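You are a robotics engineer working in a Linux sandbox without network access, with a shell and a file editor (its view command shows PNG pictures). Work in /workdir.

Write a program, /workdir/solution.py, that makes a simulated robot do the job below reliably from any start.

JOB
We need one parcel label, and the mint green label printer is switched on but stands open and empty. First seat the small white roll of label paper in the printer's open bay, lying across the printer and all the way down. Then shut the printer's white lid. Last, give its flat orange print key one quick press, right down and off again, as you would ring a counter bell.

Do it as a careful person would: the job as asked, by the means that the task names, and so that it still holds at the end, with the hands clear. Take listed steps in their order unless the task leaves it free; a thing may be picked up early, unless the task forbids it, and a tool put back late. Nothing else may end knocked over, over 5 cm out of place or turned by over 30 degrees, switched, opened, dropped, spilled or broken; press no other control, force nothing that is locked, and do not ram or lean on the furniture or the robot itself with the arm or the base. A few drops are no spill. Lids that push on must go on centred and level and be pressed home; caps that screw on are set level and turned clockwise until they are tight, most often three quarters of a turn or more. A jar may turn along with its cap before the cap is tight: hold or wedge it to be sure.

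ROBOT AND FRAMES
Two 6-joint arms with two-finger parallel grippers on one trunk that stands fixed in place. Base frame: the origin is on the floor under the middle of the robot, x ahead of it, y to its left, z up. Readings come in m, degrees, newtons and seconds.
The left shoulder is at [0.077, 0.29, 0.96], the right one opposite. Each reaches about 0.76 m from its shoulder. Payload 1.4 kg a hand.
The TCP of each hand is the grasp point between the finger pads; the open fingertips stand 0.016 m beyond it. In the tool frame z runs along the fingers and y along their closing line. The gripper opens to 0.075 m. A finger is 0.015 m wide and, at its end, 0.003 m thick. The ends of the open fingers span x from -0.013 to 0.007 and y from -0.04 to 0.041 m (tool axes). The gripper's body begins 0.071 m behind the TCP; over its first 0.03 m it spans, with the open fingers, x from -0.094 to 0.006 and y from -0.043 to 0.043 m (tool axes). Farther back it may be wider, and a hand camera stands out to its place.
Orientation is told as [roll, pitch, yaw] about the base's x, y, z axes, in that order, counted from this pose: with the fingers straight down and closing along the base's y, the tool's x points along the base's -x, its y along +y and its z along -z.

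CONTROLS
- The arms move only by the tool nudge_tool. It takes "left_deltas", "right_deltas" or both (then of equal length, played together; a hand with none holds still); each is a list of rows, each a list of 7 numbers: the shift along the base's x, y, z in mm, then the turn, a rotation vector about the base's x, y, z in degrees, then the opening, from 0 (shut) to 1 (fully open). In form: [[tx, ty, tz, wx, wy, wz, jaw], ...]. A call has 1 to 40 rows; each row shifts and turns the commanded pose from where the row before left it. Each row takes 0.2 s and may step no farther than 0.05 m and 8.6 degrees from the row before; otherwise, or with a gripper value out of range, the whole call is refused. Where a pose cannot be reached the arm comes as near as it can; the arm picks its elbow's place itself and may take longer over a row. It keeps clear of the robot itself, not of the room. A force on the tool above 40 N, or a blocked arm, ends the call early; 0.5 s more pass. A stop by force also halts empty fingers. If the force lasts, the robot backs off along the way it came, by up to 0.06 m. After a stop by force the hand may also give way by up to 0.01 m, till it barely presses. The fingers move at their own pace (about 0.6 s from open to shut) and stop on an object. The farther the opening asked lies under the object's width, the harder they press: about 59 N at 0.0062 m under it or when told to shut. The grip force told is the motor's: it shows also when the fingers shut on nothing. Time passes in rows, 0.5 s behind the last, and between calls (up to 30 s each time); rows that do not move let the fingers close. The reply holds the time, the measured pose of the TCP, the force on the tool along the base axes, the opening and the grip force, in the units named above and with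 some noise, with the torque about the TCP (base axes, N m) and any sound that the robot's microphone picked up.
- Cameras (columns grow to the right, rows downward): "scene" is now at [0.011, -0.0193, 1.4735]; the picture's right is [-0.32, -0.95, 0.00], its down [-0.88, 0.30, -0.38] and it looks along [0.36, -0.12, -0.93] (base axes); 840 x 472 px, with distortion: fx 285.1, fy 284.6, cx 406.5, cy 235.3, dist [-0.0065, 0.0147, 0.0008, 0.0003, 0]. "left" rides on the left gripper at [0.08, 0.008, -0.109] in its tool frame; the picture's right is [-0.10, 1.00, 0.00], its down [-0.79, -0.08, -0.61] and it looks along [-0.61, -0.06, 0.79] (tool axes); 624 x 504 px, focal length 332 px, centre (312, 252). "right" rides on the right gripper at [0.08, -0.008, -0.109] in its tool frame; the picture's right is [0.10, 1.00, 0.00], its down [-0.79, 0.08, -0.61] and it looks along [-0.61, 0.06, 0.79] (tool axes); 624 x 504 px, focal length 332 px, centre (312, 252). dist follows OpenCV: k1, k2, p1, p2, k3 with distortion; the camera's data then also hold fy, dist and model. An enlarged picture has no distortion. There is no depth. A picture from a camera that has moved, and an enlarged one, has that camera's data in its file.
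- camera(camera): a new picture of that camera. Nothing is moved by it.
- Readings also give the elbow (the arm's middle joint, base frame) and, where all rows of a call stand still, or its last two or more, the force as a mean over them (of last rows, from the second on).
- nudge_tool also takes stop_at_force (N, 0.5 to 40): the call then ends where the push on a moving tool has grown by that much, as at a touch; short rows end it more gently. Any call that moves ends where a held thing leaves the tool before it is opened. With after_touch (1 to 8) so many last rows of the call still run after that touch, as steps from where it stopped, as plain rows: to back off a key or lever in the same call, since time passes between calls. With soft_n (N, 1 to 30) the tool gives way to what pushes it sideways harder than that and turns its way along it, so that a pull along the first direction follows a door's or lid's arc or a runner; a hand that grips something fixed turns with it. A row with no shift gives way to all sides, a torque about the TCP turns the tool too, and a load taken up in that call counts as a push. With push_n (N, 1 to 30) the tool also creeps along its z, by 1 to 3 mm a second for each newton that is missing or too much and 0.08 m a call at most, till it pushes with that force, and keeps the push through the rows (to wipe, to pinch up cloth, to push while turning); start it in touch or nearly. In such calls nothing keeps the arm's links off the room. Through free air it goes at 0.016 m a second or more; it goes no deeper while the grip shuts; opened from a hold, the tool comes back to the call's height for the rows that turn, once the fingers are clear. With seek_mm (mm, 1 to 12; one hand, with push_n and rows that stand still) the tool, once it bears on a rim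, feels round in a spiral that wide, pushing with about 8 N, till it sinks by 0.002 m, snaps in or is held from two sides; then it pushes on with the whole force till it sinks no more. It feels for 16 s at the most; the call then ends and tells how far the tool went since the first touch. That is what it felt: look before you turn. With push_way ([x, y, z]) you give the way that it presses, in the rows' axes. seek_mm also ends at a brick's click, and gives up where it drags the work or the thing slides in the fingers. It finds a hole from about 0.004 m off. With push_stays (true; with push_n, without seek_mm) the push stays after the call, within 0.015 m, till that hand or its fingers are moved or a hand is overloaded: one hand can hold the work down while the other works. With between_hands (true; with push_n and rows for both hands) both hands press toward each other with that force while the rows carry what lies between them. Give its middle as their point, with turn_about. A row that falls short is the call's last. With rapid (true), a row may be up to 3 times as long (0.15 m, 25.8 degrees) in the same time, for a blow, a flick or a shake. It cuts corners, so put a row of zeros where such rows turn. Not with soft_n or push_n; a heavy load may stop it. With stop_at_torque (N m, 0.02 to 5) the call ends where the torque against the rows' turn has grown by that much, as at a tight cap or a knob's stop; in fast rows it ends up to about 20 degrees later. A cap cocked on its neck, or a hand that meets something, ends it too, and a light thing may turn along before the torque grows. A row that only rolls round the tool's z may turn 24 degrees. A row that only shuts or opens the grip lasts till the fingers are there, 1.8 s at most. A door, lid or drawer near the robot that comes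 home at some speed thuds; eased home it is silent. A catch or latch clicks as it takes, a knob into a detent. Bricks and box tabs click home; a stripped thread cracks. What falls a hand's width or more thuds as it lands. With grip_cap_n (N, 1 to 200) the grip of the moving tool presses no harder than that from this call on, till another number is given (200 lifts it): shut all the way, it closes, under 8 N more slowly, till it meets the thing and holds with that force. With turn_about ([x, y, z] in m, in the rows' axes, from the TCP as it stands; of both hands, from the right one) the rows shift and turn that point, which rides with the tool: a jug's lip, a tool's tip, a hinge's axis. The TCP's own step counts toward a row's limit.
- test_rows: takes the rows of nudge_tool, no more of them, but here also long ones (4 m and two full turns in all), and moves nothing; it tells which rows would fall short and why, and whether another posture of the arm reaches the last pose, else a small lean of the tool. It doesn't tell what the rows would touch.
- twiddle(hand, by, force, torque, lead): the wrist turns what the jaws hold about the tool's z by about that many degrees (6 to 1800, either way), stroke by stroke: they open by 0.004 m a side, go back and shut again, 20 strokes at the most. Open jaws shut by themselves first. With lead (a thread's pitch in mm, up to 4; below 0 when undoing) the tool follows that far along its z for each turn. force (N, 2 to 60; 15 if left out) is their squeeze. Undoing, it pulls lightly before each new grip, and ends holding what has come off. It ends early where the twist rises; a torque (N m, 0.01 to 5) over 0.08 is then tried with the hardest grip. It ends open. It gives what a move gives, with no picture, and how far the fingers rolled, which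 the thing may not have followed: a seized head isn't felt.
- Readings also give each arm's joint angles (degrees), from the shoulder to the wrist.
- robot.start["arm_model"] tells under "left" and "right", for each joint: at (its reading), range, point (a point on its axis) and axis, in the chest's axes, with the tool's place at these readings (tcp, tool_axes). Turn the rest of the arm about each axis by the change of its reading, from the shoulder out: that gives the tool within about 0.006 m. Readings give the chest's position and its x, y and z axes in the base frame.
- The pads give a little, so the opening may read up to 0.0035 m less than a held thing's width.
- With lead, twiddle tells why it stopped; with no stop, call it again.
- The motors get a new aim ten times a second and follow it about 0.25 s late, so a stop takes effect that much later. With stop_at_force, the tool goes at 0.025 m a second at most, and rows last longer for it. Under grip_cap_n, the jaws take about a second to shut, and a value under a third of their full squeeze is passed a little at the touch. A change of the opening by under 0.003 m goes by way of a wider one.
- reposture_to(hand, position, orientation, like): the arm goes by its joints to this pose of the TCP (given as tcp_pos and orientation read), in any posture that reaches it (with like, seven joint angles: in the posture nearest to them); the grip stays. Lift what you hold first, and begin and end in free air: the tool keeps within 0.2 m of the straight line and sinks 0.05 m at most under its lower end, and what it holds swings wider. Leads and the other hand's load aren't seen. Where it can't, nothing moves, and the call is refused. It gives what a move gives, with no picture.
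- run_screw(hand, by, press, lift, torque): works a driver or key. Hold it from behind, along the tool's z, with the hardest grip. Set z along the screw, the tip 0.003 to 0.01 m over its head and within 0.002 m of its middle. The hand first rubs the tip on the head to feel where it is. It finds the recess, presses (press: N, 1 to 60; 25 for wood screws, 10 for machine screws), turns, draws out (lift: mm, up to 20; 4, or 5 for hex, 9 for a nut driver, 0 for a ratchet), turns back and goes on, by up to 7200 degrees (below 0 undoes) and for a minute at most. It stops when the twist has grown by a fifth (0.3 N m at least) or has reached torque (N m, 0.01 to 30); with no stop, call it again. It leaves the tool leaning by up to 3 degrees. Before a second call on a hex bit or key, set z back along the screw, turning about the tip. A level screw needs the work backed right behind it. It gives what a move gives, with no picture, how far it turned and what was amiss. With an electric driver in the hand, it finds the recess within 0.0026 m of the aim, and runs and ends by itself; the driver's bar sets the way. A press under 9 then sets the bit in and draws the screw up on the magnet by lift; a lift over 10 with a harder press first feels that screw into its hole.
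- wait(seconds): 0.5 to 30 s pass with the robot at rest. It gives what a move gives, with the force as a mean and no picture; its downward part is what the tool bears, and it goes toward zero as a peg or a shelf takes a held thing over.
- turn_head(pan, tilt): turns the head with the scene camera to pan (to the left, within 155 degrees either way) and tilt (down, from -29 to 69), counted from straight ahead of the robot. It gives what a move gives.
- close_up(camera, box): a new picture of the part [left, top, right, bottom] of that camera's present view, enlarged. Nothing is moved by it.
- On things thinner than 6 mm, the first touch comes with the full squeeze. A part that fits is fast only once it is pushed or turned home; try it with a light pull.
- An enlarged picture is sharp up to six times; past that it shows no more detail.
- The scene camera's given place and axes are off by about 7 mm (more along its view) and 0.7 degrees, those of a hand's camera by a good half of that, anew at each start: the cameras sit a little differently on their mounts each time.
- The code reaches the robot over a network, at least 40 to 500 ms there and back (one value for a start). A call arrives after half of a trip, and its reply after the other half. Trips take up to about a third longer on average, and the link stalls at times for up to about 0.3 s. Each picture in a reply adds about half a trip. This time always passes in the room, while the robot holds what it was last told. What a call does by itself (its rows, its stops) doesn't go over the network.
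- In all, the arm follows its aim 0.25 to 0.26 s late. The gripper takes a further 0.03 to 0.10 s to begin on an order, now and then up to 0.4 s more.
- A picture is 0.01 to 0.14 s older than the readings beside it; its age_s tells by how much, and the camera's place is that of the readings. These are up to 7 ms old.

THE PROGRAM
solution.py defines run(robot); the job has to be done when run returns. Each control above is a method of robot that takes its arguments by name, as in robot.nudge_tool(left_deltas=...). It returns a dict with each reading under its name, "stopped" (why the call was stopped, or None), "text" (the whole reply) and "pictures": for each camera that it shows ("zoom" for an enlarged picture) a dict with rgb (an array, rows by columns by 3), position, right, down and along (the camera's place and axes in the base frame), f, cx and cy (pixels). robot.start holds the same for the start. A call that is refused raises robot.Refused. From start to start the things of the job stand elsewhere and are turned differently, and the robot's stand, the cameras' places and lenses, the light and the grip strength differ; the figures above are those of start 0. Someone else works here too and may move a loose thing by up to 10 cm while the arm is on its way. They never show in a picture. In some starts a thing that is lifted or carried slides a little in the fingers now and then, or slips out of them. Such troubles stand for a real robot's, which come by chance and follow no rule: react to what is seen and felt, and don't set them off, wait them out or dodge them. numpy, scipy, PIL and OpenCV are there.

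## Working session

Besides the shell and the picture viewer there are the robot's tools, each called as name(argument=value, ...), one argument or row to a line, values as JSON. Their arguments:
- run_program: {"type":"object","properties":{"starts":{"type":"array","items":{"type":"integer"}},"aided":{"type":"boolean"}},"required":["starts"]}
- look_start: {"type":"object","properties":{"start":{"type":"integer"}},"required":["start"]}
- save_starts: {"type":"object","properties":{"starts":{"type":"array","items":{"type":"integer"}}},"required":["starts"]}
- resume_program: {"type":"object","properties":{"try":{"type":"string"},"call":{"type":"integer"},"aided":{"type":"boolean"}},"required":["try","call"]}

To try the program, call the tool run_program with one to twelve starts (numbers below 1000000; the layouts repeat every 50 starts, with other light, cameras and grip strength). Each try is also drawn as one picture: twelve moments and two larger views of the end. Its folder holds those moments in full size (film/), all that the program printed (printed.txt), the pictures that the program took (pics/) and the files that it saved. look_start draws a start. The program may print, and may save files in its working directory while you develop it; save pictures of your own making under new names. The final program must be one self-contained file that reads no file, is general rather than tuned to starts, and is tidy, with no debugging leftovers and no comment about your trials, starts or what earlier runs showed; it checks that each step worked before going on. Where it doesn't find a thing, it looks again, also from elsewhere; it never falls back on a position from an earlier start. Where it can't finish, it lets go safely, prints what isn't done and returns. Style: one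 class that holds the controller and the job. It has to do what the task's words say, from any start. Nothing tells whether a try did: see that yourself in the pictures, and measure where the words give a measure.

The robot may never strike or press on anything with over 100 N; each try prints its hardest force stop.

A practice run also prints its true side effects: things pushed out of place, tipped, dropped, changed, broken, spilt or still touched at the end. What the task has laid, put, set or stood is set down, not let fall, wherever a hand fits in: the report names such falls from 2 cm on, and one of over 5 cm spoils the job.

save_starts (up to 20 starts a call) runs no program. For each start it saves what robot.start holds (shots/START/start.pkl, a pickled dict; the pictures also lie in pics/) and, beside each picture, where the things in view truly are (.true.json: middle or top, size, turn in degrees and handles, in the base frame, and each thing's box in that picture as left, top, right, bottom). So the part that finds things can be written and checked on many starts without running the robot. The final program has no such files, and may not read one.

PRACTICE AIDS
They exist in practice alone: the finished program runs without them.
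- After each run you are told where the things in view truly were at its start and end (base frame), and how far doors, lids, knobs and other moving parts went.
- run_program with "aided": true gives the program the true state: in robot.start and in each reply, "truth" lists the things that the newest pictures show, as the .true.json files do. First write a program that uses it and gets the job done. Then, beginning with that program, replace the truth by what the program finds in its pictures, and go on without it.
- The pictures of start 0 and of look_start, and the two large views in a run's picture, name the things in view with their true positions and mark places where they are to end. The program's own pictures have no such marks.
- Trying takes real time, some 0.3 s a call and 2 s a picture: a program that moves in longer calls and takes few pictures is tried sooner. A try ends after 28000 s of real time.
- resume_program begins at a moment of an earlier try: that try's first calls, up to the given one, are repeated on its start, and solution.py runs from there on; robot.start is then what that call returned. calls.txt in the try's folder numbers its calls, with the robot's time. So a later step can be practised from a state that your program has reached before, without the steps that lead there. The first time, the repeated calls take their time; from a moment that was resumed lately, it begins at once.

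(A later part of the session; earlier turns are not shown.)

```bash
cd /workdir && cat p3_vision.py
```

```text
# ---------------------------------------------------------------- vision

View = namedtuple("View", "camera focal centre rgb features clear")
Edges = namedtuple("Edges", "points across contrast")  # places, directions across, colour steps that way (or zeros)
Fit = namedtuple("Fit", "pose match count")  # match: the share of the expected edges that is really there
WORK_AREA = np.array([(0.15, -0.55, DESK_HEIGHT), (0.82, 0.55, DESK_HEIGHT)])  # as far as the arms reach


def features(rgb):
    """Brightness and two hue channels, whose steps depend little on exposure and colour cast."""
    red, green, blue = np.moveaxis(np.log(np.asarray(rgb, np.float32) + 12), -1, 0)
    return np.stack([(red + green + blue) / 5, 2 * (green - red), 1.2 * (blue - green)], -1)


def lit(colour, upness):
    return features(np.asarray(colour) * (0.62 + 0.38 * np.clip(upness, 0, 1))[..., None])


def make_view(picture):
    rgb, focal, centre = picture["rgb"], picture["f"], np.array([picture["cx"], picture["cy"]]) - 0.5
    if "dist" in picture:
        lens = np.array([[focal, 0, centre[0]], [0, picture["fy"], centre[1]], [0, 0, 1]])
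        plain = np.array([[focal, 0, centre[0]], [0, focal, centre[1]], [0, 0, 1]])
        rgb = cv2.undistort(rgb, lens, np.asarray(picture["dist"], float), None, plain)
    axes = Rotation.from_matrix(np.column_stack([picture["right"], picture["down"], picture["along"]]))
    rgb = cv2.GaussianBlur(rgb.astype(np.float32), (0, 0), 0.7)
    return View(pose(picture["position"], axes.as_matrix()), focal, centre, rgb, features(rgb),
                np.ones(rgb.shape[:2], np.uint8))


def project(view, points):
    local = carry(inverse(view.camera), np.atleast_2d(points))
    return view.centre + view.focal * local[..., :2] / np.maximum(local[..., 2:], 0.01)


def on_plane(view, pixels, height):
    """Where the pixels' rays meet the level plane at this height."""
    rays = np.column_stack([(pixels - view.centre) / view.focal, np.ones(len(pixels))]) @ view.camera[:3, :3].T
    eye = view.camera[:3, 3]
    return eye + rays * (height - eye[2]) / np.minimum(rays[:, 2:], -0.05)


def masked(view, solids, margin):
    """The view with the convex hulls of these point sets marked as hidden."""
    hidden = np.zeros_like(view.clear)
    for points in solids:
        outline = np.clip(project(view, points), -5000, 5000).round().astype(np.int32)
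        cv2.fillConvexPoly(hidden, cv2.convexHull(outline), 1)
    return view._replace(clear=view.clear & (1 - cv2.dilate(hidden, np.ones((2 * margin + 1,) * 2, np.uint8))))


def sample(image, pixels):
    pixels = pixels.astype(np.float32)
    return cv2.remap(image, pixels[..., 0], pixels[..., 1], cv2.INTER_LINEAR, borderValue=0)


def box_edges(boxes, eye, spacing=0.003):
    """Points on the edges of the boxes that show from the eye."""
    parts = []
    for index, (frame, half, radius) in enumerate(zip(boxes.frames, boxes.halves, boxes.radii)):
        for k in range(3):
            i, j = (k + 1) % 3, (k + 2) % 3
            run = half[k] - radius - 0.001
            count = int(2 * run / spacing + 0.5)
            if count < 1:
                continue
            places = np.outer((2 * np.arange(count) + 1 - count) / count * run, frame[:3, k]) + frame[:3, 3]
            for a, b in ((1, 1), (1, -1), (-1, 1), (-1, -1)):
                first, second = a * frame[:3, i], b * frame[:3, j]
                parts.append(np.hstack([places + first * half[i] + second * half[j],
                                        np.tile(np.r_[frame[:3, k], first, second, index], (count, 1))]))
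    table = np.vstack(parts)
    sight = table[:, :3] - eye
    facing = np.stack([(sight * table[:, 6:9]).sum(1) < 0, (sight * table[:, 9:12]).sum(1) < 0])
    table, crease = table[facing.any(0)], facing.all(0)[facing.any(0)]
    points, outward, owner = table[:, :3], table[:, 6:9] + table[:, 9:12], table[:, 12].astype(int)
    across = unit(np.cross(points - eye, table[:, 3:6]))
    across *= np.sign((across * outward).sum(1, keepdims=True) + 1e-9)
    distance = np.linalg.norm(points - eye, axis=1)
    beyond_desk = distance * points[:, 2] > 0.3 * (eye[2] - points[:, 2])
    looks, own, hidden, against_room = [], False, False, False
    for side in (1, -1):
        reach, box, normal = cast(boxes, eye, unit(points + side * 0.0007 * across - eye))
        met = np.isfinite(reach)
        looks.append(np.where(met[:, None], lit(boxes.colours[box], normal[:, 2]), features(WOOD)))
        own = own | (met & (box == owner))
        hidden = hidden | ((reach < distance - 0.004) & (box != owner))
        against_room = against_room | (beyond_desk & ~met)
    contrast = looks[0] - looks[1]
    rounded = points + boxes.radii[owner, None] * (np.where(crease[:, None], unit(outward), across) - outward)
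    telling = (np.linalg.norm(contrast[:, 1:], axis=1) > 0.15) | (contrast[:, 0] < -0.15) | crease
    keep = own & ~hidden & telling & (np.linalg.norm(contrast, axis=1) > 0.15)
    return Edges(rounded[keep], across[keep], (contrast * ~against_room[:, None])[keep])


def roll_edges(eye, up):
    """Points on the outline, the near rim and the core of the roll on the desk, as they show from the eye."""
    angles, radius = np.radians(np.arange(0, 360, 9)), ROLL_RADIUS
    ring = np.outer(np.cos(angles), Y) + np.outer(np.sin(angles), Z)
    front = ring @ eye > radius
    outside, mantle = features(WOOD), lit(WHITE, ring @ up)
    parts = []
    for end in (1, -1):
        rim = end * ROLL_HALF_LENGTH * X + radius * ring
        across = unit(np.cross(rim - eye, np.cross(X, ring)))
        if end * eye[0] > ROLL_HALF_LENGTH + 0.1 * np.linalg.norm(eye):
            across *= np.sign((across * ring).sum(1, keepdims=True))
            face = lit(WHITE, end * up[0]) - 0.16 * X
            parts.append((rim, across, np.where(front[:, None], mantle, outside) - face))
            core = rim - (radius - CORE_RADIUS) * ring
            parts.append((core[::3], across[::3], np.tile(0.2 * X, (len(core[::3]), 1))))
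        else:
            across *= np.sign(end * across[:, :1])
            parts.append((rim[front], across[front], (outside - mantle)[front]))
    toward = unit(eye * (Y + Z))
    lean = radius / max(np.hypot(eye[1], eye[2]), 1.01 * radius)
    line = np.outer(np.linspace(-0.92, 0.92, 20) * ROLL_HALF_LENGTH, X)
    for side in (1, -1):
        normal = lean * toward + side * np.sqrt(1 - lean ** 2) * np.cross(X, toward)
        parts.append((line + radius * normal, np.tile(normal, (len(line), 1)),
                      np.tile(outside - lit(WHITE, normal @ up), (len(line), 1))))
    return Edges(*map(np.vstack, zip(*parts)))


def some(edges, keep):
    return Edges(*(column[keep] for column in edges))


def printer_shape(lid_angle):
    """A shape gives the edges of a thing at a pose, as they show from an eye in the thing's frame."""
    boxes = printer_boxes(lid_angle)
    return lambda frame, eye: box_edges(boxes, eye)


def roll_on_desk(frame, eye):
    edges = roll_edges(eye, frame[2, :3])
    return some(edges, np.linalg.norm(edges.contrast, axis=1) > 0.15)


def roll_anywhere(frame, eye):
    edges = roll_edges(eye, frame[2, :3])
    return edges._replace(contrast=0 * edges.contrast)


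def roll_by_printer(printer, lid_angle):
    boxes = printer_boxes(lid_angle)

    def shape(frame, eye):
        edges, local = roll_anywhere(frame, eye), inverse(printer) @ frame
        sight = (edges.points - eye) @ local[:3, :3].T
        reach = cast(boxes, carry(local, eye[None])[0], unit(sight))[0]
        return some(edges, reach > np.linalg.norm(sight, axis=1) - 0.001)

    return shape


def finger_shape(opening):
    points, ways = [], []
    for side in (1, -1):
        outline = (FINGER_OUTLINE + opening / 2 * Y) * (1, side, 1)
        for a, b in zip(outline, outline[1:]):
            count = max(1, int(np.linalg.norm(b - a) / 0.0015))
            points += [a + (b - a) * (k + 0.5) / count for k in range(count)]
            ways += [side * (b - a)] * count
    points, contrast = np.array(points), np.tile(features(WOOD) - features(BLACK), (len(points), 1))
    return lambda frame, eye: Edges(points, unit(np.cross(ways, points - eye)), contrast)


def shown(view, shape, frame):
    """The shape's edges for a thing at this pose, with their pixels and normals in the picture."""
    edges = shape(frame, (inverse(frame) @ view.camera)[:3, 3])
    pixels = project(view, carry(frame, edges.points))
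    return edges, pixels, unit(project(view, carry(frame, edges.points + 1e-4 * edges.across)) - pixels)


def per_step(contrast):
    """Weights of the features, by which a colour step of this contrast comes to one."""
    return contrast / ((contrast ** 2).sum(1, keepdims=True) + 1e-9)


def find_steps(view, pixels, normals, contrast, span):
    """Along each normal: how far off the expected colour step lies, how strong it is, and whether it can show."""
    offsets = np.arange(-span - 1, span + 2)
    line = pixels[:, None] + offsets[:, None] * normals[:, None]
    steps, clear = np.gradient(sample(view.features, line), axis=1), sample(view.clear, line) > 0
    slope = np.where(contrast.any(1, keepdims=True), np.einsum("nkc,nc->nk", steps, per_step(contrast)),
                     np.linalg.norm(steps, axis=2) / 0.5)
    slope = slope * (clear & np.roll(clear, 1, 1) & np.roll(clear, -1, 1))
    inner = slope[:, 1:-1]
    peaks = np.where((inner >= slope[:, :-2]) & (inner >= slope[:, 2:]), np.minimum(inner, 0.25), 0)
    best = (peaks * np.exp(-0.5 * (offsets[1:-1] / (0.8 * span)) ** 2)).argmax(1)
    # The logarithm pulls a step toward its dark side, so its exact place comes from the plain colours.
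    near = offsets[best + 1, None] + np.arange(-3, 4)
    colours = sample(view.rgb, pixels[:, None] + near[..., None] * normals[:, None])
    rise = np.einsum("nkc,nc->nk", colours[:, 2:] - colours[:, :-2], colours[:, 4] - colours[:, 2])
    row, top = np.arange(len(pixels)), rise[:, 1:-1].argmax(1)
    before, at, after = (rise[row, top + k] for k in range(3))
    shift = np.clip(0.5 * (before - after) / np.minimum(before - 2 * at + after, -1e-6), -0.5, 0.5)
    return near[row, top + 2] + shift, peaks[row, best], clear[:, span - 1:span + 4].all(1)


def refine(view, shape, guess, slack, pivot=None, spans=(10, 6, 4, 3)):
    """Fit a thing's pose to the picture. slack: how far it may shift along and turn about the guess's axes."""
    pivot = guess[:3, 3] if pivot is None else pivot
    slack, axes = np.asarray(slack, float), guess[:3, :3]

    def moved(change):
        spin = turn(axes @ (change * slack)[3:], 1.0)
        return pose(pivot - spin @ pivot + axes @ (change * slack)[:3], spin) @ guess

    change = np.zeros(6)
    for span in spans:
        edges, pixels, normals = shown(view, shape, moved(change))
        if len(pixels) < 12:
            return Fit(guess, 0.0, 0)
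        offset, strength, clear = find_steps(view, pixels, normals, edges.contrast, span)
        found = clear & (strength > 0.04)
        size = np.linalg.norm(edges.contrast, axis=1)
        trust = found * np.minimum(strength / 0.15, 1) * np.where(size > 0, np.minimum(size / 0.5, 1), 1)

        def miss(change):
            return ((project(view, carry(moved(change), edges.points)) - pixels) * normals).sum(1) - offset

        slopes = np.column_stack([(miss(change + 0.01 * step) - miss(change)) * 100 for step in np.eye(6)])
        for scale in (span / 2, span / 3, span / 4, span / 4):
            error = miss(change)
            weight = 0.25 * trust / (1 + (error / scale) ** 2) / max(scale, 1)
            change = change - np.linalg.solve(slopes.T * weight @ slopes + np.eye(6),
                                              slopes.T @ (weight * error) + change)
    agree = found & (np.abs(miss(change)) < 1.5)
    return Fit(moved(change), agree.sum() / max(clear.sum(), 12), int(agree.sum()))


def best_fit(view, shape, guesses, slack, pivot=None):
    fits = (refine(view, shape, guess, slack, pivot) for guess in guesses)
    return max(fits, key=lambda fit: fit.match * fit.count)


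def lid_angle(view, printer):
    def match(angle):
        edges, pixels, normals = shown(view, printer_shape(angle), printer)
        offset, strength, clear = find_steps(view, pixels, normals, edges.contrast, 3)
        return ((strength > 0.04) * np.exp(-0.5 * (offset / 1.2) ** 2))[clear].mean()

    rough = max(np.linspace(0, LID_OPEN, 36), key=match)
    return max(np.clip(rough + np.arange(-2, 3), 0, LID_OPEN), key=match)


def search(view, shape, guess, size, spread, turns, keep=3):
    """The likeliest poses of a thing of this size within spread of the guess, turned on the desk by any of turns."""
    distance = np.linalg.norm(guess[:3, 3] - view.camera[:3, 3])
    blur = max(1.0, 0.018 * size * view.focal / distance)
    smooth = cv2.GaussianBlur(view.features, (0, 0), blur)
    slopes = np.concatenate([np.gradient(smooth, axis=1), np.gradient(smooth, axis=0)], 2) * 2.5 * blur
    slopes = np.pad(slopes * view.clear[..., None], ((1, 1), (1, 1), (0, 0)))
    span = spread * view.focal / distance
    steps = np.arange(-span, span + 1, max(1.5 * blur, span / 16))
    shifts = np.stack(np.meshgrid(steps, steps), -1).reshape(-1, 2)
    ranked = []
    for angle in turns:
        frame = pose(guess[:3, 3], turn(guess[:3, 2], angle) @ guess[:3, :3])
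        edges, pixels, normals = shown(view, shape, frame)
        few = slice(None, None, len(pixels) // 200 + 1)
        expected = per_step(edges.contrast)[few]
        expected = np.hstack([expected * normals[few, :1], expected * normals[few, 1:]]).astype(np.float32)
        at = np.clip(pixels[few] + shifts[:, None] + 1.5, 0, np.array(slopes.shape[1::-1]) - 1).astype(int)
        score = np.clip(np.einsum("snc,nc->sn", slopes[at[..., 1], at[..., 0]], expected), -0.6, 0.6).mean(1)
        centre = project(view, frame[:3, 3]) + shifts[score.argmax()]
        ranked.append((score.max(), pose(on_plane(view, centre, frame[2, 3])[0], frame[:3, :3])))
    return [frame for _, frame in sorted(ranked, key=lambda entry: -entry[0])[:keep]]


def in_work_area(places):
    return ((places > WORK_AREA[0]) & (places < WORK_AREA[1]))[:, :2].all(1)


def pale_patches(view, height, least, most):
    """Places within reach, nearest first, where something paler than the desk covers least to most square metres."""
    x, y = combinations(np.arange(0.42, 0.8, 0.01), np.arange(-0.3, 0.3, 0.01))
    pixels = project(view, np.column_stack([x, y, np.full(len(x), DESK_HEIGHT)]))[None]
    looks = sample(view.features, pixels)[sample(view.clear, pixels) > 0]
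    if not len(looks):
        return []
    desk = np.median(looks, 0)
    pale = (view.features[..., 1] > desk[1] + 0.35) & (view.features[..., 0] > desk[0] + 0.1)
    _, _, stats, centres = cv2.connectedComponentsWithStats(
        cv2.morphologyEx(pale * view.clear, cv2.MORPH_OPEN, np.ones((2, 2), np.uint8)))
    places = on_plane(view, centres[1:], height)
    depths = (places - view.camera[:3, 3]) @ view.camera[:3, 2]
    areas = stats[1:, cv2.CC_STAT_AREA] * (depths / view.focal) ** 2
    fitting = (areas > least) & (areas < most) & in_work_area(places)
    return sorted(places[fitting], key=lambda place: np.linalg.norm(place - WORK_AREA.mean(0)))


def desk_front(view, height):
    """How far ahead of the robot the desk's front edge runs, as a polynomial in y."""
    x, slant = combinations(np.arange(0.25, 0.55, 0.003), np.arange(-0.15, 0.15, 0.01))
    y = np.linspace(-0.25, 0.25, 60)
    lines = np.stack(np.broadcast_arrays(x[:, None] + np.outer(slant, y), y, height), -1)
    on_desk, beyond = (sample(view.features, project(view, lines + step * X))[..., 0] for step in (0.004, -0.004))
    best = np.percentile(on_desk - beyond, 30, axis=1).argmax()
    return slant[best], x[best]


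def free_spots(view, height):
    """Places on bare desk, well away from its front edge."""
    x, y = combinations(np.arange(0.06, 0.32, 0.03), np.arange(-0.3, 0.28, 0.03))
    x = x + np.polyval(desk_front(view, height), y)
    spots = np.column_stack([x, y, np.full(len(x), height)])
    around = spots[:, None] + np.column_stack(combinations(*[np.linspace(-0.045, 0.045, 13)] * 2, [0]))
    looks = sample(cv2.GaussianBlur(view.features, (0, 0), 1), project(view, around))
    odd = np.abs(looks - np.median(looks, (0, 1))).max(1) > (0.4, 0.3, 0.3)
    return spots[~odd.any(1)]


def inked_share(view, printer):
    """How much of the output tray is dark with print."""
    x, y = combinations(np.arange(116, 152, 0.5), np.arange(-28, 28, 0.5))
    pixels = project(view, carry(printer, np.column_stack([x, y, np.full(len(x), 5.5)]) * MM))[None]
    brightness = sample(view.rgb, pixels)[0].mean(1)[sample(view.clear, pixels)[0] > 0]
    return (brightness < 0.6 * np.median(brightness)).mean() if len(brightness) else 0.0
```

```bash
cd /workdir && cat p4_arm.py p5_plan.py
```

```text
# ---------------------------------------------------------------- arms

SIDES = {"left": 1, "right": -1}
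JOINT_LOW = np.array([-148, -88, 14, -88, 2, -118.0])  # the elbow is straight at 14 degrees
JOINT_HIGH = np.array([173, 118, 175, 88, 178, 118.0])
SHOULDER_OFFSET, UPPER_ARM, WRIST_LINK = 0.02, 0.264, 0.074
FOREARM, FOREARM_KINK = np.hypot(0.245, 0.06), np.arctan2(0.06, 0.245)
WRIST_TO_TCP = np.array([0.044, 0, 0.1663])
JOINT_STIFFNESS = np.array([80, 80, 80, 10, 10, 10])  # N m per radian


def arm_base(hand):
    return np.array([0.06, 0.3 * SIDES[hand], 0.96])


def joints_for(hand, tools):
    """The six joint angles for poses of the tool; a pose too far away gets a straight elbow."""
    x, z = tools[..., :3, 0], tools[..., :3, 2]
    wrist = tools[..., :3, 3] - tools[..., :3, :3] @ WRIST_TO_TCP - arm_base(hand)
    swing = np.arctan2(wrist[..., 1], wrist[..., 0])
    cos, sin = np.cos(swing), np.sin(swing)
    pitch = np.arctan2(z[..., 0] * cos + z[..., 1] * sin, -z[..., 2])
    out = np.hypot(wrist[..., 0], wrist[..., 1]) - SHOULDER_OFFSET - WRIST_LINK * np.sin(pitch)
    up = wrist[..., 2] + WRIST_LINK * np.cos(pitch)
    bend = np.arccos(np.clip((out ** 2 + up ** 2 - UPPER_ARM ** 2 - FOREARM ** 2) / (2 * UPPER_ARM * FOREARM), -1, 1))
    shoulder = np.arctan2(out, up) - np.arctan2(FOREARM * np.sin(bend), UPPER_ARM + FOREARM * np.cos(bend))
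    elbow = bend + FOREARM_KINK
    back = -np.stack([np.cos(pitch) * cos, np.cos(pitch) * sin, np.sin(pitch)], -1)
    roll = np.arctan2((np.cross(back, x) * z).sum(-1), (back * x).sum(-1))
    sideways = np.arcsin(np.clip(z[..., 1] * cos - z[..., 0] * sin, -1, 1))
    side = SIDES[hand]
    return np.degrees(np.stack([-side * swing, shoulder, elbow, np.pi - pitch - shoulder - elbow,
                                np.pi / 2 + side * sideways, -side * roll], -1))


def tool_at(hand, joints):
    """The tool's poses for rows of joint angles."""
    side = SIDES[hand]
    swing, shoulder, elbow, flex, sideways, roll = np.moveaxis(np.asarray(joints, float), -1, 0)
    chain = pose(arm_base(hand), turn(Z, -side * swing))
    chain = chain @ pose(SHOULDER_OFFSET * X, turn(Y, shoulder)) @ pose(UPPER_ARM * Z, turn(Y, elbow - 90))
    chain = chain @ pose((0.245, 0, 0.06), turn(Y, flex - 90)) @ pose(-WRIST_LINK * Z, turn(X, side * (sideways - 90)))
    return chain @ pose(rotation=turn(Z, side * roll) @ DOWN) @ pose(WRIST_TO_TCP)


def levers(hand, tools):
    """How far the fingertips sink for each radian that a joint turns."""
    nudged = tool_at(hand, joints_for(hand, tools)[..., None, :] + np.vstack([np.zeros(6), 0.1 * np.eye(6)]))
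    heights = carry(nudged, FINGERTIP[None])[..., 0, 2]
    return (heights[..., :1] - heights[..., 1:]) / np.radians(0.1)


def joint_room(hand, tools):
    """How many degrees the nearest joint is from its end; an almost straight elbow counts as near it."""
    joints = joints_for(hand, tools)
    room = np.minimum(joints - JOINT_LOW, JOINT_HIGH - joints)
    room[..., 2] = np.minimum((joints[..., 2] - JOINT_LOW[2] - 8) * 0.35, JOINT_HIGH[2] - joints[..., 2])
    return room.min(-1)


def strain(hand, tools):
    """The cost of holding each series of poses (last axis but two): lean and nearness to the joints' ends."""
    room = joint_room(hand, tools).min(-1)
    lean = np.degrees(np.arccos(np.clip(-tools[..., 2, 2], -1, 1))).max(-1)
    return np.where(room < 1, np.inf, (lean / 30) ** 2 + (np.maximum(11 - room, 0) / 4) ** 2)


def clearance(tools, points, printer, boxes):
    """For each pose of the tool: the least distance of its points from the printer, and from the desk."""
    local = carry(inverse(printer) @ tools, points)
    near = (np.abs(local - (0.04, 0, 0)) < (0.16, 0.09, 0.175)).all(-1)
    distance = np.full(near.shape, 0.04)
    if near.any():
        distance[near] = np.minimum(distance_to(boxes, local[near]), 0.04)
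    return distance.min(-1), local[..., 2].min(-1)


def tightness(distance, least, ample):
    """A cost that is zero at an ample distance, 6 at the least distance and infinite below it."""
    return np.where(distance < least, np.inf, 6 * (np.maximum(ample - distance, 0) / (ample - least)) ** 2)


def cheapest(costs, further_costs, limit=np.inf, batch=16, patience=None):
    """Index and size of the least sum of costs and further_costs(indices), which is asked as seldom as can be."""
    order, best = np.argsort(costs)[:patience], (None, limit)
    for first in range(0, len(order), batch):
        chosen = order[first:first + batch]
        chosen = chosen[costs[chosen] < best[1]]
        if not len(chosen):
            break
        totals = costs[chosen] + further_costs(chosen)
        if totals.min() < best[1]:
            best = chosen[totals.argmin()], totals.min()
    return best if best[0] is not None else (None, np.inf)


def joint_way(hand, corners, step=0.04):
    """Poses along straight joint moves through the corners, each within one row of the one before."""
    poses = []
    for a, b in zip(corners, corners[1:]):
        fine = tool_at(hand, np.linspace(a, b, 9))
        distance, angle = np.max([gap(p, q) for p, q in zip(fine, fine[1:])], 0) * 8
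        count = int(np.ceil(max(distance / step, angle / 7.5, 1e-6)))
        poses.append(tool_at(hand, np.linspace(a, b, count + 1)[1:]))
    return np.concatenate(poses)


def eased(way):
    """Rows of joint angles from the first one on, in smaller steps where the elbow is almost straight."""
    pace = np.interp(np.minimum(way[1:, 2], way[:-1, 2]), (30, 50), (0.8, 12))
    counts = np.ceil(np.abs(np.diff(way[:, 2])) / pace + 1e-6).astype(int)
    return np.vstack([np.linspace(a, b, count + 1)[1:] for a, b, count in zip(way, way[1:], counts)])


def route(hand, start, goal, points, printer, boxes):
    """A way through free air: straight in the joints, or over points above the two ends."""
    def raised(tool):
        inward = unit((arm_base(hand) - tool[:3, 3]) * (1, 1, 0))
        shifts = [up * Z + back * inward for up, back in
                  ((0, 0), (0.03, 0), (0.06, 0), (0.1, 0), (0.05, 0.04), (0.1, 0.06), (0.15, 0.05), (0.15, 0.12))]
        shifts += [-0.05 * tool[:3, 2], -0.1 * tool[:3, 2]]
        return np.clip(joints_for(hand, shifted(tool, np.array(shifts))), JOINT_LOW + 2, JOINT_HIGH - 2)

    def free(tools):
        return np.minimum(*clearance(tools, points, printer, boxes))

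    firsts, lasts = raised(start), raised(goal)
    corners = [[firsts[0], a, b, lasts[0]] for a in firsts for b in lasts]
    lengths = np.array([np.linalg.norm(np.diff(tool_at(hand, c)[:, :3, 3], axis=0), axis=1).sum() for c in corners])
    at_start, at_goal = free(np.array([start, goal]))

    def crowding(chosen):
        way = joint_way(hand, corners[chosen[0]], 0.015)
        wanted = np.minimum(at_start + 0.3 * np.linalg.norm(way[:, :3, 3] - start[:3, 3], axis=1),
                            at_goal + 0.3 * np.linalg.norm(way[:, :3, 3] - goal[:3, 3], axis=1))
        return np.array([40 * max((np.minimum(wanted - 0.003, 0.035) - free(way)).max(), 0)])

    return corners[cheapest(lengths, crowding, batch=1)[0]]


# ---------------------------------------------------------------- grasps

Plan = namedtuple("Plan", "cost hand pose grip", defaults=(np.inf, None, None, None))  # grip: the roll in the tool's frame
SLANTS = (0, 5, 10, 15, 20, 25, 30, 35, 40, 45, -10, -20)  # above 0 the camera's side of the hand is the lower one
SEAT = np.array([0, 0, 0.012 + ROLL_RADIUS])
ENTRY = 0.017  # how far above its seat the roll is well in between the guides
PICK_OPENING, NARROW_OPENING, RELEASE_OPENING = 0.052, 0.043, 0.038
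GRIP_DEPTHS = (0.0105, 0.008, 0.006)
PICK_LOOKS, SEAT_LOOKS = (0.085, 0.035), (0.062, 0.029)  # how far above its goal the hand stops to look
TAP_LOOKS = (0.04, 0.012)
PUSH_START = 0.04  # how far above the start of its sweep the hand arrives
KEY, TRAY = np.array([77, 28, 67.4]) * MM, np.array([134, 0, 5]) * MM


def resting_poses():
    """Ways in which the roll may lie in the bay: seated, beside its seat, on one guide, or askew on the rails."""
    rows = [(0, 0, 28, yaw, 0) for yaw in (90, 84, 96)]
    rows += [(x, 0, 30, yaw, 0) for x in (-21, -13, 13, 21) for yaw in (82, 98)]
    rows += [(x, side * y, z, 90, side * tilt) for x in (-10, 0, 10) for side in (1, -1)
             for y, z, tilt in ((3, 39, 29), (10, 42, 36))]
    rows += [(0, y, 30.5, yaw, 0) for y in (-8, 0, 8) for yaw in (-40, -20, 0, 20, 40)]
    table = np.array(rows, float)
    return pose(table[:, :3] * MM, turn(Z, table[:, 3]) @ turn(-Y, table[:, 4]))


RESTING_POSES = resting_poses()


def is_seated(roll):
    return (np.abs(roll[:3, 3] - SEAT) < (0.007, 0.007, 0.005)).all() and abs(roll[1, 0]) > np.cos(np.radians(12))


def grip_for(slant, depth):
    """A grip across the roll, the fingers slanted along it and their ends this deep beyond its axis."""
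    depth = depth - 0.0055 * np.abs(np.sin(np.radians(slant)))
    along = depth * np.tan(np.radians(22 - slant))
    return pose(FINGERTIP, turn(Y, slant)) @ pose(-np.multiply.outer(along, X) - np.multiply.outer(depth, Z))


def backed(tools, distances):
    """The tool's poses drawn back along the fingers."""
    return tools[..., None, :, :] @ pose(-np.multiply.outer(distances, Z))


def lifted(tools, heights, up=Z):
    return shifted(tools[..., None, :, :], np.multiply.outer(heights, up))


def lying(frame, up):
    """The frame turned as little as needed for its x to lie square to up, with its z against up."""
    x = unit(frame[:3, 0] - up * (frame[:3, 0] @ up))
    return pose(frame[:3, 3], np.column_stack([x, np.cross(x, up), -up]))


def in_bay(roll, printer):
    return np.linalg.norm((inverse(printer) @ roll)[:2, 3]) < 0.045


def pick_opening(roll, printer):
    return NARROW_OPENING if in_bay(roll, printer) else PICK_OPENING


def plan_pick(hand, slant, roll, printer, lid, limit=40):
    """The tool's pose for taking the roll from where it lies, with the fingers slanted so."""
    flip, lean, depth = combinations((0, 180), np.arange(-32, 33, 4), GRIP_DEPTHS)
    roll, grips = lying(roll, printer[:3, 2]), grip_for(slant, depth)
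    tools = roll @ pose(rotation=turn(Z, flip) @ turn(X, lean)) @ inverse(grips)
    ways = backed(tools, np.r_[0, PICK_LOOKS])
    costs = strain(hand, ways) + (GRIP_DEPTHS[0] - depth) / 0.002
    if costs.min() > limit:
        return Plan()
    points, boxes = hand_points(pick_opening(roll, printer)), printer_boxes(lid)
    over_desk = ROLL_RADIUS - (carry(tools, points) - roll[:3, 3]).dot(roll[:3, 2]).max(-1)
    best, cost = cheapest(costs + tightness(over_desk, -0.002, 0.0045), lambda chosen: tightness(
        clearance(ways[chosen], points, printer, boxes)[0].min(-1), 0.001, 0.02), limit)
    return Plan() if best is None else Plan(cost, hand, tools[best], grips[best])


def plan_laying(hand, grip, spots, taker, slant, printer, lid, limit=40):
    """The roll's pose on one of the spots of the desk, where the taker can grasp it with its fingers slanted so."""
    spot, yaw, lean = combinations(range(len(spots)), np.arange(0, 360, 20), (0, -12, 12, -24, 24))
    rolls = pose(spots[spot] + ROLL_RADIUS * Z, turn(Z, yaw) @ DOWN @ turn(X, lean))
    ways = backed(rolls @ inverse(grip), np.r_[0, PICK_LOOKS])
    takes = backed(rolls[::5, None] @ pose(rotation=turn(Z, (0, 0, 0, 180, 180, 180)) @ turn(X, (-16, 0, 16) * 2))
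                   @ inverse(grip_for(slant, GRIP_DEPTHS[0])), np.r_[0, PICK_LOOKS])
    costs = strain(hand, ways) + np.repeat(strain(taker, takes).min(1), 5)

    def trouble(chosen):
        from_printer, from_desk = clearance(ways[chosen[0]], hand_points(PICK_OPENING), printer, printer_boxes(lid))
        taking = plan_pick(taker, slant, rolls[chosen[0]], printer, lid).cost
        return np.array([tightness(from_printer.min(), 0.015, 0.035) + tightness(from_desk[0], -0.002, 0.0045) + taking / 2])

    best, cost = cheapest(costs, trouble, limit, batch=1, patience=150)
    return Plan() if best is None else Plan(cost, hand, rolls[best], grip)


def plan_seating(hand, grip, printer, limit=40):
    """Where in the printer's frame the roll is let go: on the bay's floor, or as little above it as reach allows."""
    flip, lean, back, height = combinations((90, -90), np.arange(-12, 52, 3), (0, 0.004, 0.008),
                                            (0, 0.004, 0.008, 0.012, 0.016, 0.022, 0.03))
    rolls = pose(SEAT + np.outer(height, Z) - np.outer(back, X), turn(Y, lean) @ turn(Z, flip) @ DOWN)
    tools = printer @ rolls @ inverse(grip)
    ways = lifted(tools, np.r_[0, SEAT_LOOKS], printer[:3, 2])
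    points, boxes = hand_points(RELEASE_OPENING), printer_boxes(LID_OPEN, backing=0.04)
    points = points[points[:, 2] < 0.004]
    costs = strain(hand, ways) + back / 0.008 + height / 0.005 + (height / 0.012) ** 2
    best, cost = cheapest(costs, lambda chosen: tightness(
        clearance(tools[chosen], points, printer, boxes)[0], 0, 0.006), limit)
    return Plan() if best is None else Plan(cost, hand, rolls[best], grip)


def leanings(hand, point):
    """A spread of the tool's orientations for work at this point."""
    out = point - arm_base(hand)
    pitch, sideways, roll = combinations(np.arange(0, 81, 8), (-30, -15, 0, 15, 30), np.arange(-105, 106, 15))
    return turn(Z, np.degrees(np.arctan2(out[1], out[0]))) @ turn(Y, -pitch) @ turn(X, sideways) @ turn(Z, roll) @ DOWN


def tip_at(points, rotations):
    return pose(points, rotations) @ pose(-FINGERTIP)


def lid_limit(points, margin=0.0):
    """The widest angle of the lid that these points in the printer's frame leave room for."""
    x, y, z = np.moveaxis(points - HINGE, -1, 0)
    reach, angle, limit = np.hypot(x, z), np.degrees(np.arctan2(z, x)), 180.0
    angle = np.where(angle < -90, angle + 360, angle)
    for near, far, _, half_width, _, height in np.array([box[:6] for box in LID_BOXES]) * MM:
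        swept = (reach > near - margin) & (reach < far + margin) & (np.abs(y) < half_width + margin)
        lead = np.degrees(np.arcsin(np.minimum((height + margin) / (reach + 1e-9), 1)))
        limit = np.minimum(limit, np.where(swept, angle - lead, 180).min(-1))
    return limit


def plan_push(hand, printer, lid, goal, limit=40):
    """The poses, in the printer's frame, by which the shut fingers sweep the lid from its angle down to the goal."""
    rotations = printer[:3, :3].T @ leanings(hand, carry(printer @ lid_frame(lid), 0.06 * X[None])[0])
    which, across, radius, lead = combinations(range(len(rotations)), (-0.04, -0.03, 0.03, 0.04), (0.06, 0.068), (14, 24, 36))
    angles = np.linspace(lid + lead, goal, 7, axis=1)
    tips = carry(lid_frame(angles), (np.outer(radius, X) + np.outer(across, Y))[:, None, None])[:, :, 0]
    ways = tip_at(tips, rotations[which, None])
    ways = np.concatenate([shifted(ways[:, :1], PUSH_START * Z), ways], 1)
    costs = strain(hand, printer @ ways) + (radius - 0.06) / 0.008 + (np.abs(across) - 0.03) / 0.01 + lead / 40
    points, body = hand_points(0), printer_boxes(None)
    fingers = points[:, 2] > -0.05

    def trouble(index):
        local = carry(ways[index], points)
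        pushed = lid_limit(local[1:, fingers]).clip(0, lid)
        jerky = np.diff(pushed) < 2.2 * np.diff(angles[index])
        if jerky.any() or (lid_limit(local[1:, ~fingers], 0.01) < pushed).any():
            return np.inf
        return tightness(np.min(clearance(ways[index, -3:], points[points[:, 2] < 0.01], pose(), body)), 0.003, 0.012)

    def troubles(chosen):
        free = lid_limit(carry(ways[chosen, :2], points[fingers]), 0.006).min(1) > lid
        return np.array([trouble(index) if behind else np.inf for index, behind in zip(chosen, free)])

    best, cost = cheapest(costs, troubles, limit)
    return Plan() if best is None else Plan(cost, hand, ways[best])


def plan_tap(hand, printer, limit=40):
    """The tool's pose, in the printer's frame, with the ends of the shut fingers on the print key.

    The fingers lean, so that the wrist gives way and cushions the key's stop; an upright hand bounces off it.
    """
    rotations = printer[:3, :3].T @ leanings(hand, carry(printer, KEY[None])[0])
    points = hand_points(0)
    ends = carry(pose(rotation=rotations), points[points[:, 2] > 0.012])
    weights = np.exp((ends[..., 2:].min(1, keepdims=True) - ends[..., 2:]) / 0.001)
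    tools = pose(KEY - (weights * ends).sum(1) / weights.sum(1), rotations)
    cushion = np.linalg.norm(levers(hand, printer @ tools)[:, 3:], axis=1)
    costs = strain(hand, printer @ lifted(tools, np.r_[-0.01, TAP_LOOKS])) + tightness(cushion, 0.07, 0.14)
    best, cost = cheapest(costs, lambda chosen: tightness(np.minimum(
        *clearance(tools[chosen], points[points[:, 2] < 0], pose(), printer_boxes(0))), 0.004, 0.014), limit)
    return Plan() if best is None else Plan(cost, hand, tools[best])


def plan_look(hand, point, printer, lid, limit=40):
    """The tool's pose from which its camera looks steeply down on the point."""
    rotations = leanings(hand, point)
    which, distance = combinations(range(len(rotations)), (0.11, 0.14, 0.17))
    tools = pose(point, rotations[which]) @ pose(-np.outer(distance, Z))
    sight = unit(point - carry(tools, HAND_CAMERA[None])[:, 0])
    costs = strain(hand, tools[:, None]) + (np.degrees(np.arccos(-sight[:, 2])) / 10) ** 2 + distance / 0.05
    points, boxes = hand_points(FULL_OPENING), printer_boxes(lid)
    best, cost = cheapest(costs, lambda chosen: tightness(
        np.minimum(*clearance(tools[chosen], points, printer, boxes)), 0.028, 0.04), limit)
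    return Plan() if best is None else Plan(cost, hand, tools[best])


def standoff(hand, tool, points, printer, lid):
    """A pose near this one from which the hand can look at the printer without coming close to it."""
    back, up = combinations(np.arange(0, 0.13, 0.03), np.arange(0, 0.13, 0.03))
    wanted = joints_for(hand, shifted(backed(tool, back), np.outer(up, Z)))
    tools = tool_at(hand, np.clip(wanted, JOINT_LOW + (3, 3, 10, 3, 3, 3), JOINT_HIGH - 3))
    room = np.minimum(*clearance(tools, points, printer, printer_boxes(lid)))
    return tools[np.argmin(np.linalg.norm(tools[:, :3, 3] - tool[:3, 3], axis=1) + 6 * np.maximum(0.038 - room, 0))]


def best_plan(planner, hands, *arguments, limit=40):
    """The cheapest of the plans that the planner makes for these hands."""
    best = Plan()
    for hand in hands:
        best = min(best, planner(hand, *arguments, limit=min(best.cost, limit)), key=lambda plan: plan.cost)
    return best
```

```bash
cd /workdir && sed -n 1,260p p6_job.py
```

```text
# ---------------------------------------------------------------- the job

PARKED = {hand: pose((0.25, 0.44 * side, 1.0), DOWN) for hand, side in SIDES.items()}
HEAD_SLACK = (0.02, 0.02, 0.012, 0.7, 0.7, 5)  # how far a thing may be from where a camera expects it
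HAND_SLACK = (0.015, 0.015, 0.012, 4, 4, 5)
STEP_SLACK = (0.003, 0.003, 0.003, 0.4, 0.4, 0.6)  # after a small move of the same hand
HEAD_TURNS = ((0, 55), (25, 62), (-25, 62))
ROUNDS = 20
GRIP_FORCE = 40
RELAY_COST, HALF_SWEEP_COST = 3, 7  # what it costs to lay the roll down on its way, or to shut the lid in two sweeps
JOINT_LAG = np.array([0.23, 0.7, 0.37, 0.28, 0.34, 0.28])  # how far friction keeps each joint behind its aim
# The rows of the tap, as the aim's height over the key and the newtons by which the soft joints lead beyond it.
TAP_DOWN = [(-0.0005, 0), (-0.002, 1), (-0.0025, 3), (-0.0025, 5.5)]
TAP_UP = [(0.005, 0), (0.025, 0)]


class Setback(Exception):
    """A step has not gone as planned; it may be tried again."""


def shows_roll(fit):
    return fit.match > 0.7 and fit.count > 45


def required(plan, complaint):
    if not plan.hand:
        raise Setback(complaint)
    return plan


class LabelJob:
    def __init__(self, robot):
        self.robot, self.reading = robot, robot.start
        self.aim = {hand: self.tool(hand) for hand in SIDES}
        self.opening = {hand: FULL_OPENING for hand in SIDES}
        self.mount, self.mount_match = {}, {hand: 0.0 for hand in SIDES}  # each hand's camera in the tool's frame
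        self.holder, self.grip = None, None  # the hand that holds the roll, and the roll's pose in its frame
        self.printer, self.lid = None, LID_OPEN  # as last seen, by whichever camera
        self.overview, self.last_look = None, pose()  # the head's picture, and the tool's pose at the last look
        self.tries, self.relays = Counter(), 0  # how often the roll was gone for in each way, and laid down
        self.in_sight = self.seated = self.tapped = False

    # ------------------------------------------------------------ moving

    def tool(self, hand):
        angles = Rotation.from_euler("xyz", self.reading[f"{hand}_orientation"], degrees=True)
        return pose(self.reading[f"{hand}_tcp_pos"], angles.as_matrix() @ DOWN)

    def rows(self, hand, poses):
        rows = []
        for corner in poses:
            for target in between(self.aim[hand], corner, 0.049, 8.4):
                shift, spin = target[:3, 3] - self.aim[hand][:3, 3], turn_vector(target[:3, :3] @ self.aim[hand][:3, :3].T)
                rows.append([*(shift / MM).tolist(), *spin.tolist(), float(self.opening[hand] / FULL_OPENING)])
                self.aim[hand] = target
        return rows

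    def follow(self, hand, poses, **options):
        """Aim the tool at these poses in turn."""
        rows = self.rows(hand, poses)
        for first in range(0, len(rows), 40):
            self.reading = self.robot.nudge_tool(**{f"{hand}_deltas": rows[first:first + 40]}, **options)
            if self.reading["stopped"] or "out of reach" in self.reading["text"]:
                self.aim[hand] = self.tool(hand)
                raise Setback("the arm was stopped on its way")

    def come_to_rest(self, hand):
        for _ in range(4):
            before, self.reading = self.tool(hand), self.robot.wait(seconds=0.5)
            if gap(before, self.tool(hand))[0] < 0.0005:
                break

    def steer(self, hand, poses, free=True):
        """Lead the tool through the poses, each joint aimed ahead by its lag; tells by how much the last is missed.

        In free air the miss shows how the arm sags, which later moves then allow for.
        """
        way = joints_for(hand, np.concatenate([[self.tool(hand)], poses]))
        way[1:] += JOINT_LAG * np.clip(np.diff(way, axis=0) / 0.15, -1, 1)
        way = np.clip(eased(way), JOINT_LOW + 0.5, JOINT_HIGH - 0.5)
        self.follow(hand, tool_at(hand, way))
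        if way[-12:, 2].min() < 42:  # an arm that is almost stretched out sways for a while
            self.come_to_rest(hand)
        here, aim = self.tool(hand), self.aim[hand]
        miss, twist = here[:3, 3] - poses[-1][:3, 3], turn_vector(here[:3, :3] @ poses[-1][:3, :3].T)
        if free:
            self.aim[hand] = pose(aim[:3, 3] + 0.5 * np.clip(miss, -0.008, 0.008), turn(twist, 0.5) @ aim[:3, :3])
        return miss

    def move(self, hand, target):
        """Move straight to the target through free air."""
        return self.steer(hand, between(self.tool(hand), target, 0.012))

    def ease(self, hand, target):
        """Move slowly to a target at which the hand may meet something."""
        return self.steer(hand, between(self.tool(hand), target, 0.005), free=False)

    def settle(self, hand, target, tolerance):
        """Move straight to the target, and correct until the readings are within the tolerance of it."""
        for _ in range(4):
            if np.linalg.norm(self.move(hand, target) * (1, 1, 0.6)) < tolerance:
                break

    def set_opening(self, hand, opening, **options):
        self.opening[hand] = opening
        self.follow(hand, [self.aim[hand]], **options)

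    def outline(self, hand):
        points = hand_points(max(self.opening[hand], self.reading[f"{hand}_opening"]))
        return np.vstack([points, carry(self.grip, ROLL_POINTS)]) if hand == self.holder else points

    def travel(self, hand, goal):
        """Go round the printer to the goal, once the other hand is out of the way."""
        self.withdraw(other for other in SIDES if other != hand and gap(goal, PARKED[hand])[0] > 0.03)
        corners = route(hand, self.tool(hand), goal, self.outline(hand), self.printer, printer_boxes(self.lid))
        self.steer(hand, joint_way(hand, corners))

    def lift(self, hand, distance=0.04):
        """Raise the hand as straight up as it can go without a finger brushing what lies between the two."""
        tool = self.tool(hand)
        self.move(hand, shifted(tool, distance * unit(Z - tool[2, 1] * tool[:3, 1])))

    def park_both(self):
        ways = {hand: joint_way(hand, joints_for(hand, np.array([self.aim[hand], PARKED[hand]]))) for hand in SIDES}
        count = max(map(len, ways.values()))
        self.reading = self.robot.nudge_tool(**{
            f"{hand}_deltas": self.rows(hand, list(way) + [way[-1]] * (count - len(way))) for hand, way in ways.items()})

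    def withdraw(self, hands=SIDES):
        """Take the hands out of the work and out of the head's view."""
        self.has_roll()
        for hand in hands:
            if gap(self.tool(hand), PARKED[hand])[0] > 0.03:
                if self.tool(hand)[2, 3] < DESK_HEIGHT + 0.075:
                    self.lift(hand)
                self.travel(hand, PARKED[hand])
            if hand != self.holder and self.opening[hand] != FULL_OPENING:
                self.set_opening(hand, FULL_OPENING)

    # ------------------------------------------------------------ looking with the head

    def head_views(self, turns=HEAD_TURNS):
        """Pictures of the desk, from one direction of the head after another."""
        for pan, tilt in turns:
            self.reading = self.robot.turn_head(pan=pan, tilt=tilt)
            yield make_view(self.robot.camera(camera="scene")["pictures"]["scene"])

    def zoom(self, view, point, half_height):
        pixel = project(view, point)[0]
        half = half_height * view.focal / np.linalg.norm(point - view.camera[:3, 3]) * np.array([1.6, 1])
        size = np.array(view.clear.shape[::-1])
        box = np.r_[np.clip(pixel - half, 0, size - 20), np.clip(pixel + half, 20, size)]
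        return make_view(self.robot.close_up(camera="scene", box=box.round().astype(int).tolist())["pictures"]["zoom"])

    def survey(self):
        """Find the printer, and how far its lid is open."""
        for view in self.head_views():
            known = [] if self.printer is None else [carry(self.printer, np.array([[0.03, 0, 0.04]]))[0]]
            for place in known + pale_patches(view, DESK_HEIGHT + 0.04, 0.004, 0.08)[:4]:
                close, shape = self.zoom(view, place, 0.15), printer_shape(self.lid)
                guesses = search(close, shape, pose((*place[:2], DESK_HEIGHT)), 0.2, 0.085, np.arange(0, 360, 6))
                fit = best_fit(close, shape, guesses, HEAD_SLACK)
                if fit.match > 0.45:
                    lid = lid_angle(close, fit.pose)
                    fit = refine(close, printer_shape(lid), fit.pose, HEAD_SLACK)
                    if fit.match > 0.65:
                        self.printer, self.lid, self.overview = pose(fit.pose[:3, 3], turn(Z, heading(fit.pose))), lid, view
                        self.last_look = pose()
                        return
        raise Setback("the printer is not to be seen")

    def spot_roll(self, view, enlarge):
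        """The roll's pose if it lies on the desk in this picture, or else None."""
        printer = solids(printer_boxes(self.lid), self.printer)
        for place in pale_patches(masked(view, printer, 2), self.printer[2, 3] + ROLL_RADIUS, 0.0004, 0.004)[:5]:
            close = masked(self.zoom(view, place, 0.1) if enlarge else view, printer, 3)
            guesses = search(close, roll_on_desk, pose(place), 0.06, 0.025, np.arange(0, 180, 8))
            fit = best_fit(close, roll_on_desk, guesses, (0.02, 0.02, 0.003, 0.01, 1, 8))
            if shows_roll(fit):
                return fit.pose
        return None

    # ------------------------------------------------------------ looking with a hand

    def hand_view(self, hand):
        """A picture with the gripper masked. Wide open fingers in it show how the camera sits on its mount."""
        view = make_view(self.robot.camera(camera=hand)["pictures"][hand])
        opening, tool = self.reading[f"{hand}_opening"], self.tool(hand)
        mount = self.mount.setdefault(hand, inverse(tool) @ view.camera)
        if opening > 0.07:
            fit = refine(view._replace(camera=mount), finger_shape(opening), pose(), (0.003,) * 3 + (0.25,) * 3,
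                         mount[:3, 3], (24, 16, 8, 4, 3))
            if fit.match > max(self.mount_match[hand], 0.6):
                self.mount[hand], self.mount_match[hand] = inverse(fit.pose) @ mount, fit.match
        return masked(view._replace(camera=tool @ self.mount[hand]), [carry(tool, s) for s in hand_solids(opening)], 3)

    def see_printer(self, hand, view):
        shape, tool, pivot = printer_shape(self.lid), self.tool(hand), self.tool(hand)[:3, 3]
        roll = tool @ self.grip if hand == self.holder else self.printer @ RESTING_POSES[0]
        view = masked(view, [carry(roll, ROLL_POINTS)], 6)
        fit = refine(view, shape, self.printer, STEP_SLACK if gap(tool, self.last_look)[0] < 0.04 else HAND_SLACK, pivot)
        for rise in (0, 0.018, -0.018):
            if fit.match < 0.68:
                guesses = search(view, shape, shifted(self.printer, rise * Z), 0.15, 0.04, np.arange(-8, 9, 4))
                fit = best_fit(view, shape, [fit.pose] + guesses, HAND_SLACK, pivot)
        self.in_sight = fit.match > 0.55 and fit.count > 80
        if not self.in_sight:
            raise Setback("the printer is not where it was")
        self.printer, self.last_look = fit.pose, tool

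    def look(self, hand):
        """Measure where the printer is, and the roll if the hand holds it."""
        view = self.hand_view(hand)
        self.see_printer(hand, view)
        if hand == self.holder:
            self.see_grip(hand, view)
        return view

    def sight_printer(self, hand, tool):
        """Look at the printer from a safe distance, with the hand held about as at this pose."""
        self.travel(hand, standoff(hand, tool, self.outline(hand), self.printer, self.lid))
        self.look(hand)

    def peer_at(self, point, hands=SIDES):
        """A hand's picture from above of a point in the printer's frame, or None if that is out of reach."""
        plan = best_plan(plan_look, hands, carry(self.printer, point[None])[0], self.printer, self.lid)
        if not plan.hand:
            return None
        self.travel(plan.hand, plan.pose)
        return self.look(plan.hand)

    def see_roll(self, view, guess):
        """The pose of the roll that lies on the desk near the guess."""
        guess = pose(guess[:3, 3], turn(Z, heading(guess)))
        guesses = search(view, roll_on_desk, guess, 0.06, 0.04, np.arange(-12, 13, 6))
        fit = best_fit(view, roll_on_desk, guesses, (0.02, 0.02, 0.01, 0.01, 4, 8))
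        if fit.match < 0.65:
            raise Setback("the roll is not where it was")
        return fit.pose

    def see_roll_in_bay(self, view):
        """The roll's pose if it lies in the bay in any way, or else None; notes whether it is seated."""
        shape, slack = roll_by_printer(self.printer, self.lid), (0.004, 0.004, 0.002, 0.01, 5, 6)
        fit = best_fit(view, shape, self.printer @ RESTING_POSES, slack)
        self.seated = shows_roll(fit) and is_seated(inverse(self.printer) @ fit.pose)
        return fit.pose if shows_roll(fit) else None

    def has_roll(self):
        """Whether the fingers still span the roll; what they hold in any other way they let go of."""
        if self.holder and not 0.024 < self.reading[f"{self.holder}_opening"] < 0.035:
            hand, self.holder = self.holder, None
            width = self.reading[f"{hand}_opening"]
            if width > 0.003:
                self.set_opening(hand, min(width + 0.008, FULL_OPENING))
        return self.holder is not None

    def see_grip(self, hand, view):
        """Measure how the roll sits in the fingers, where it may have slid; tells whether it showed."""
        if not self.has_roll():
            raise Setback("the roll is not between the fingers")
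```

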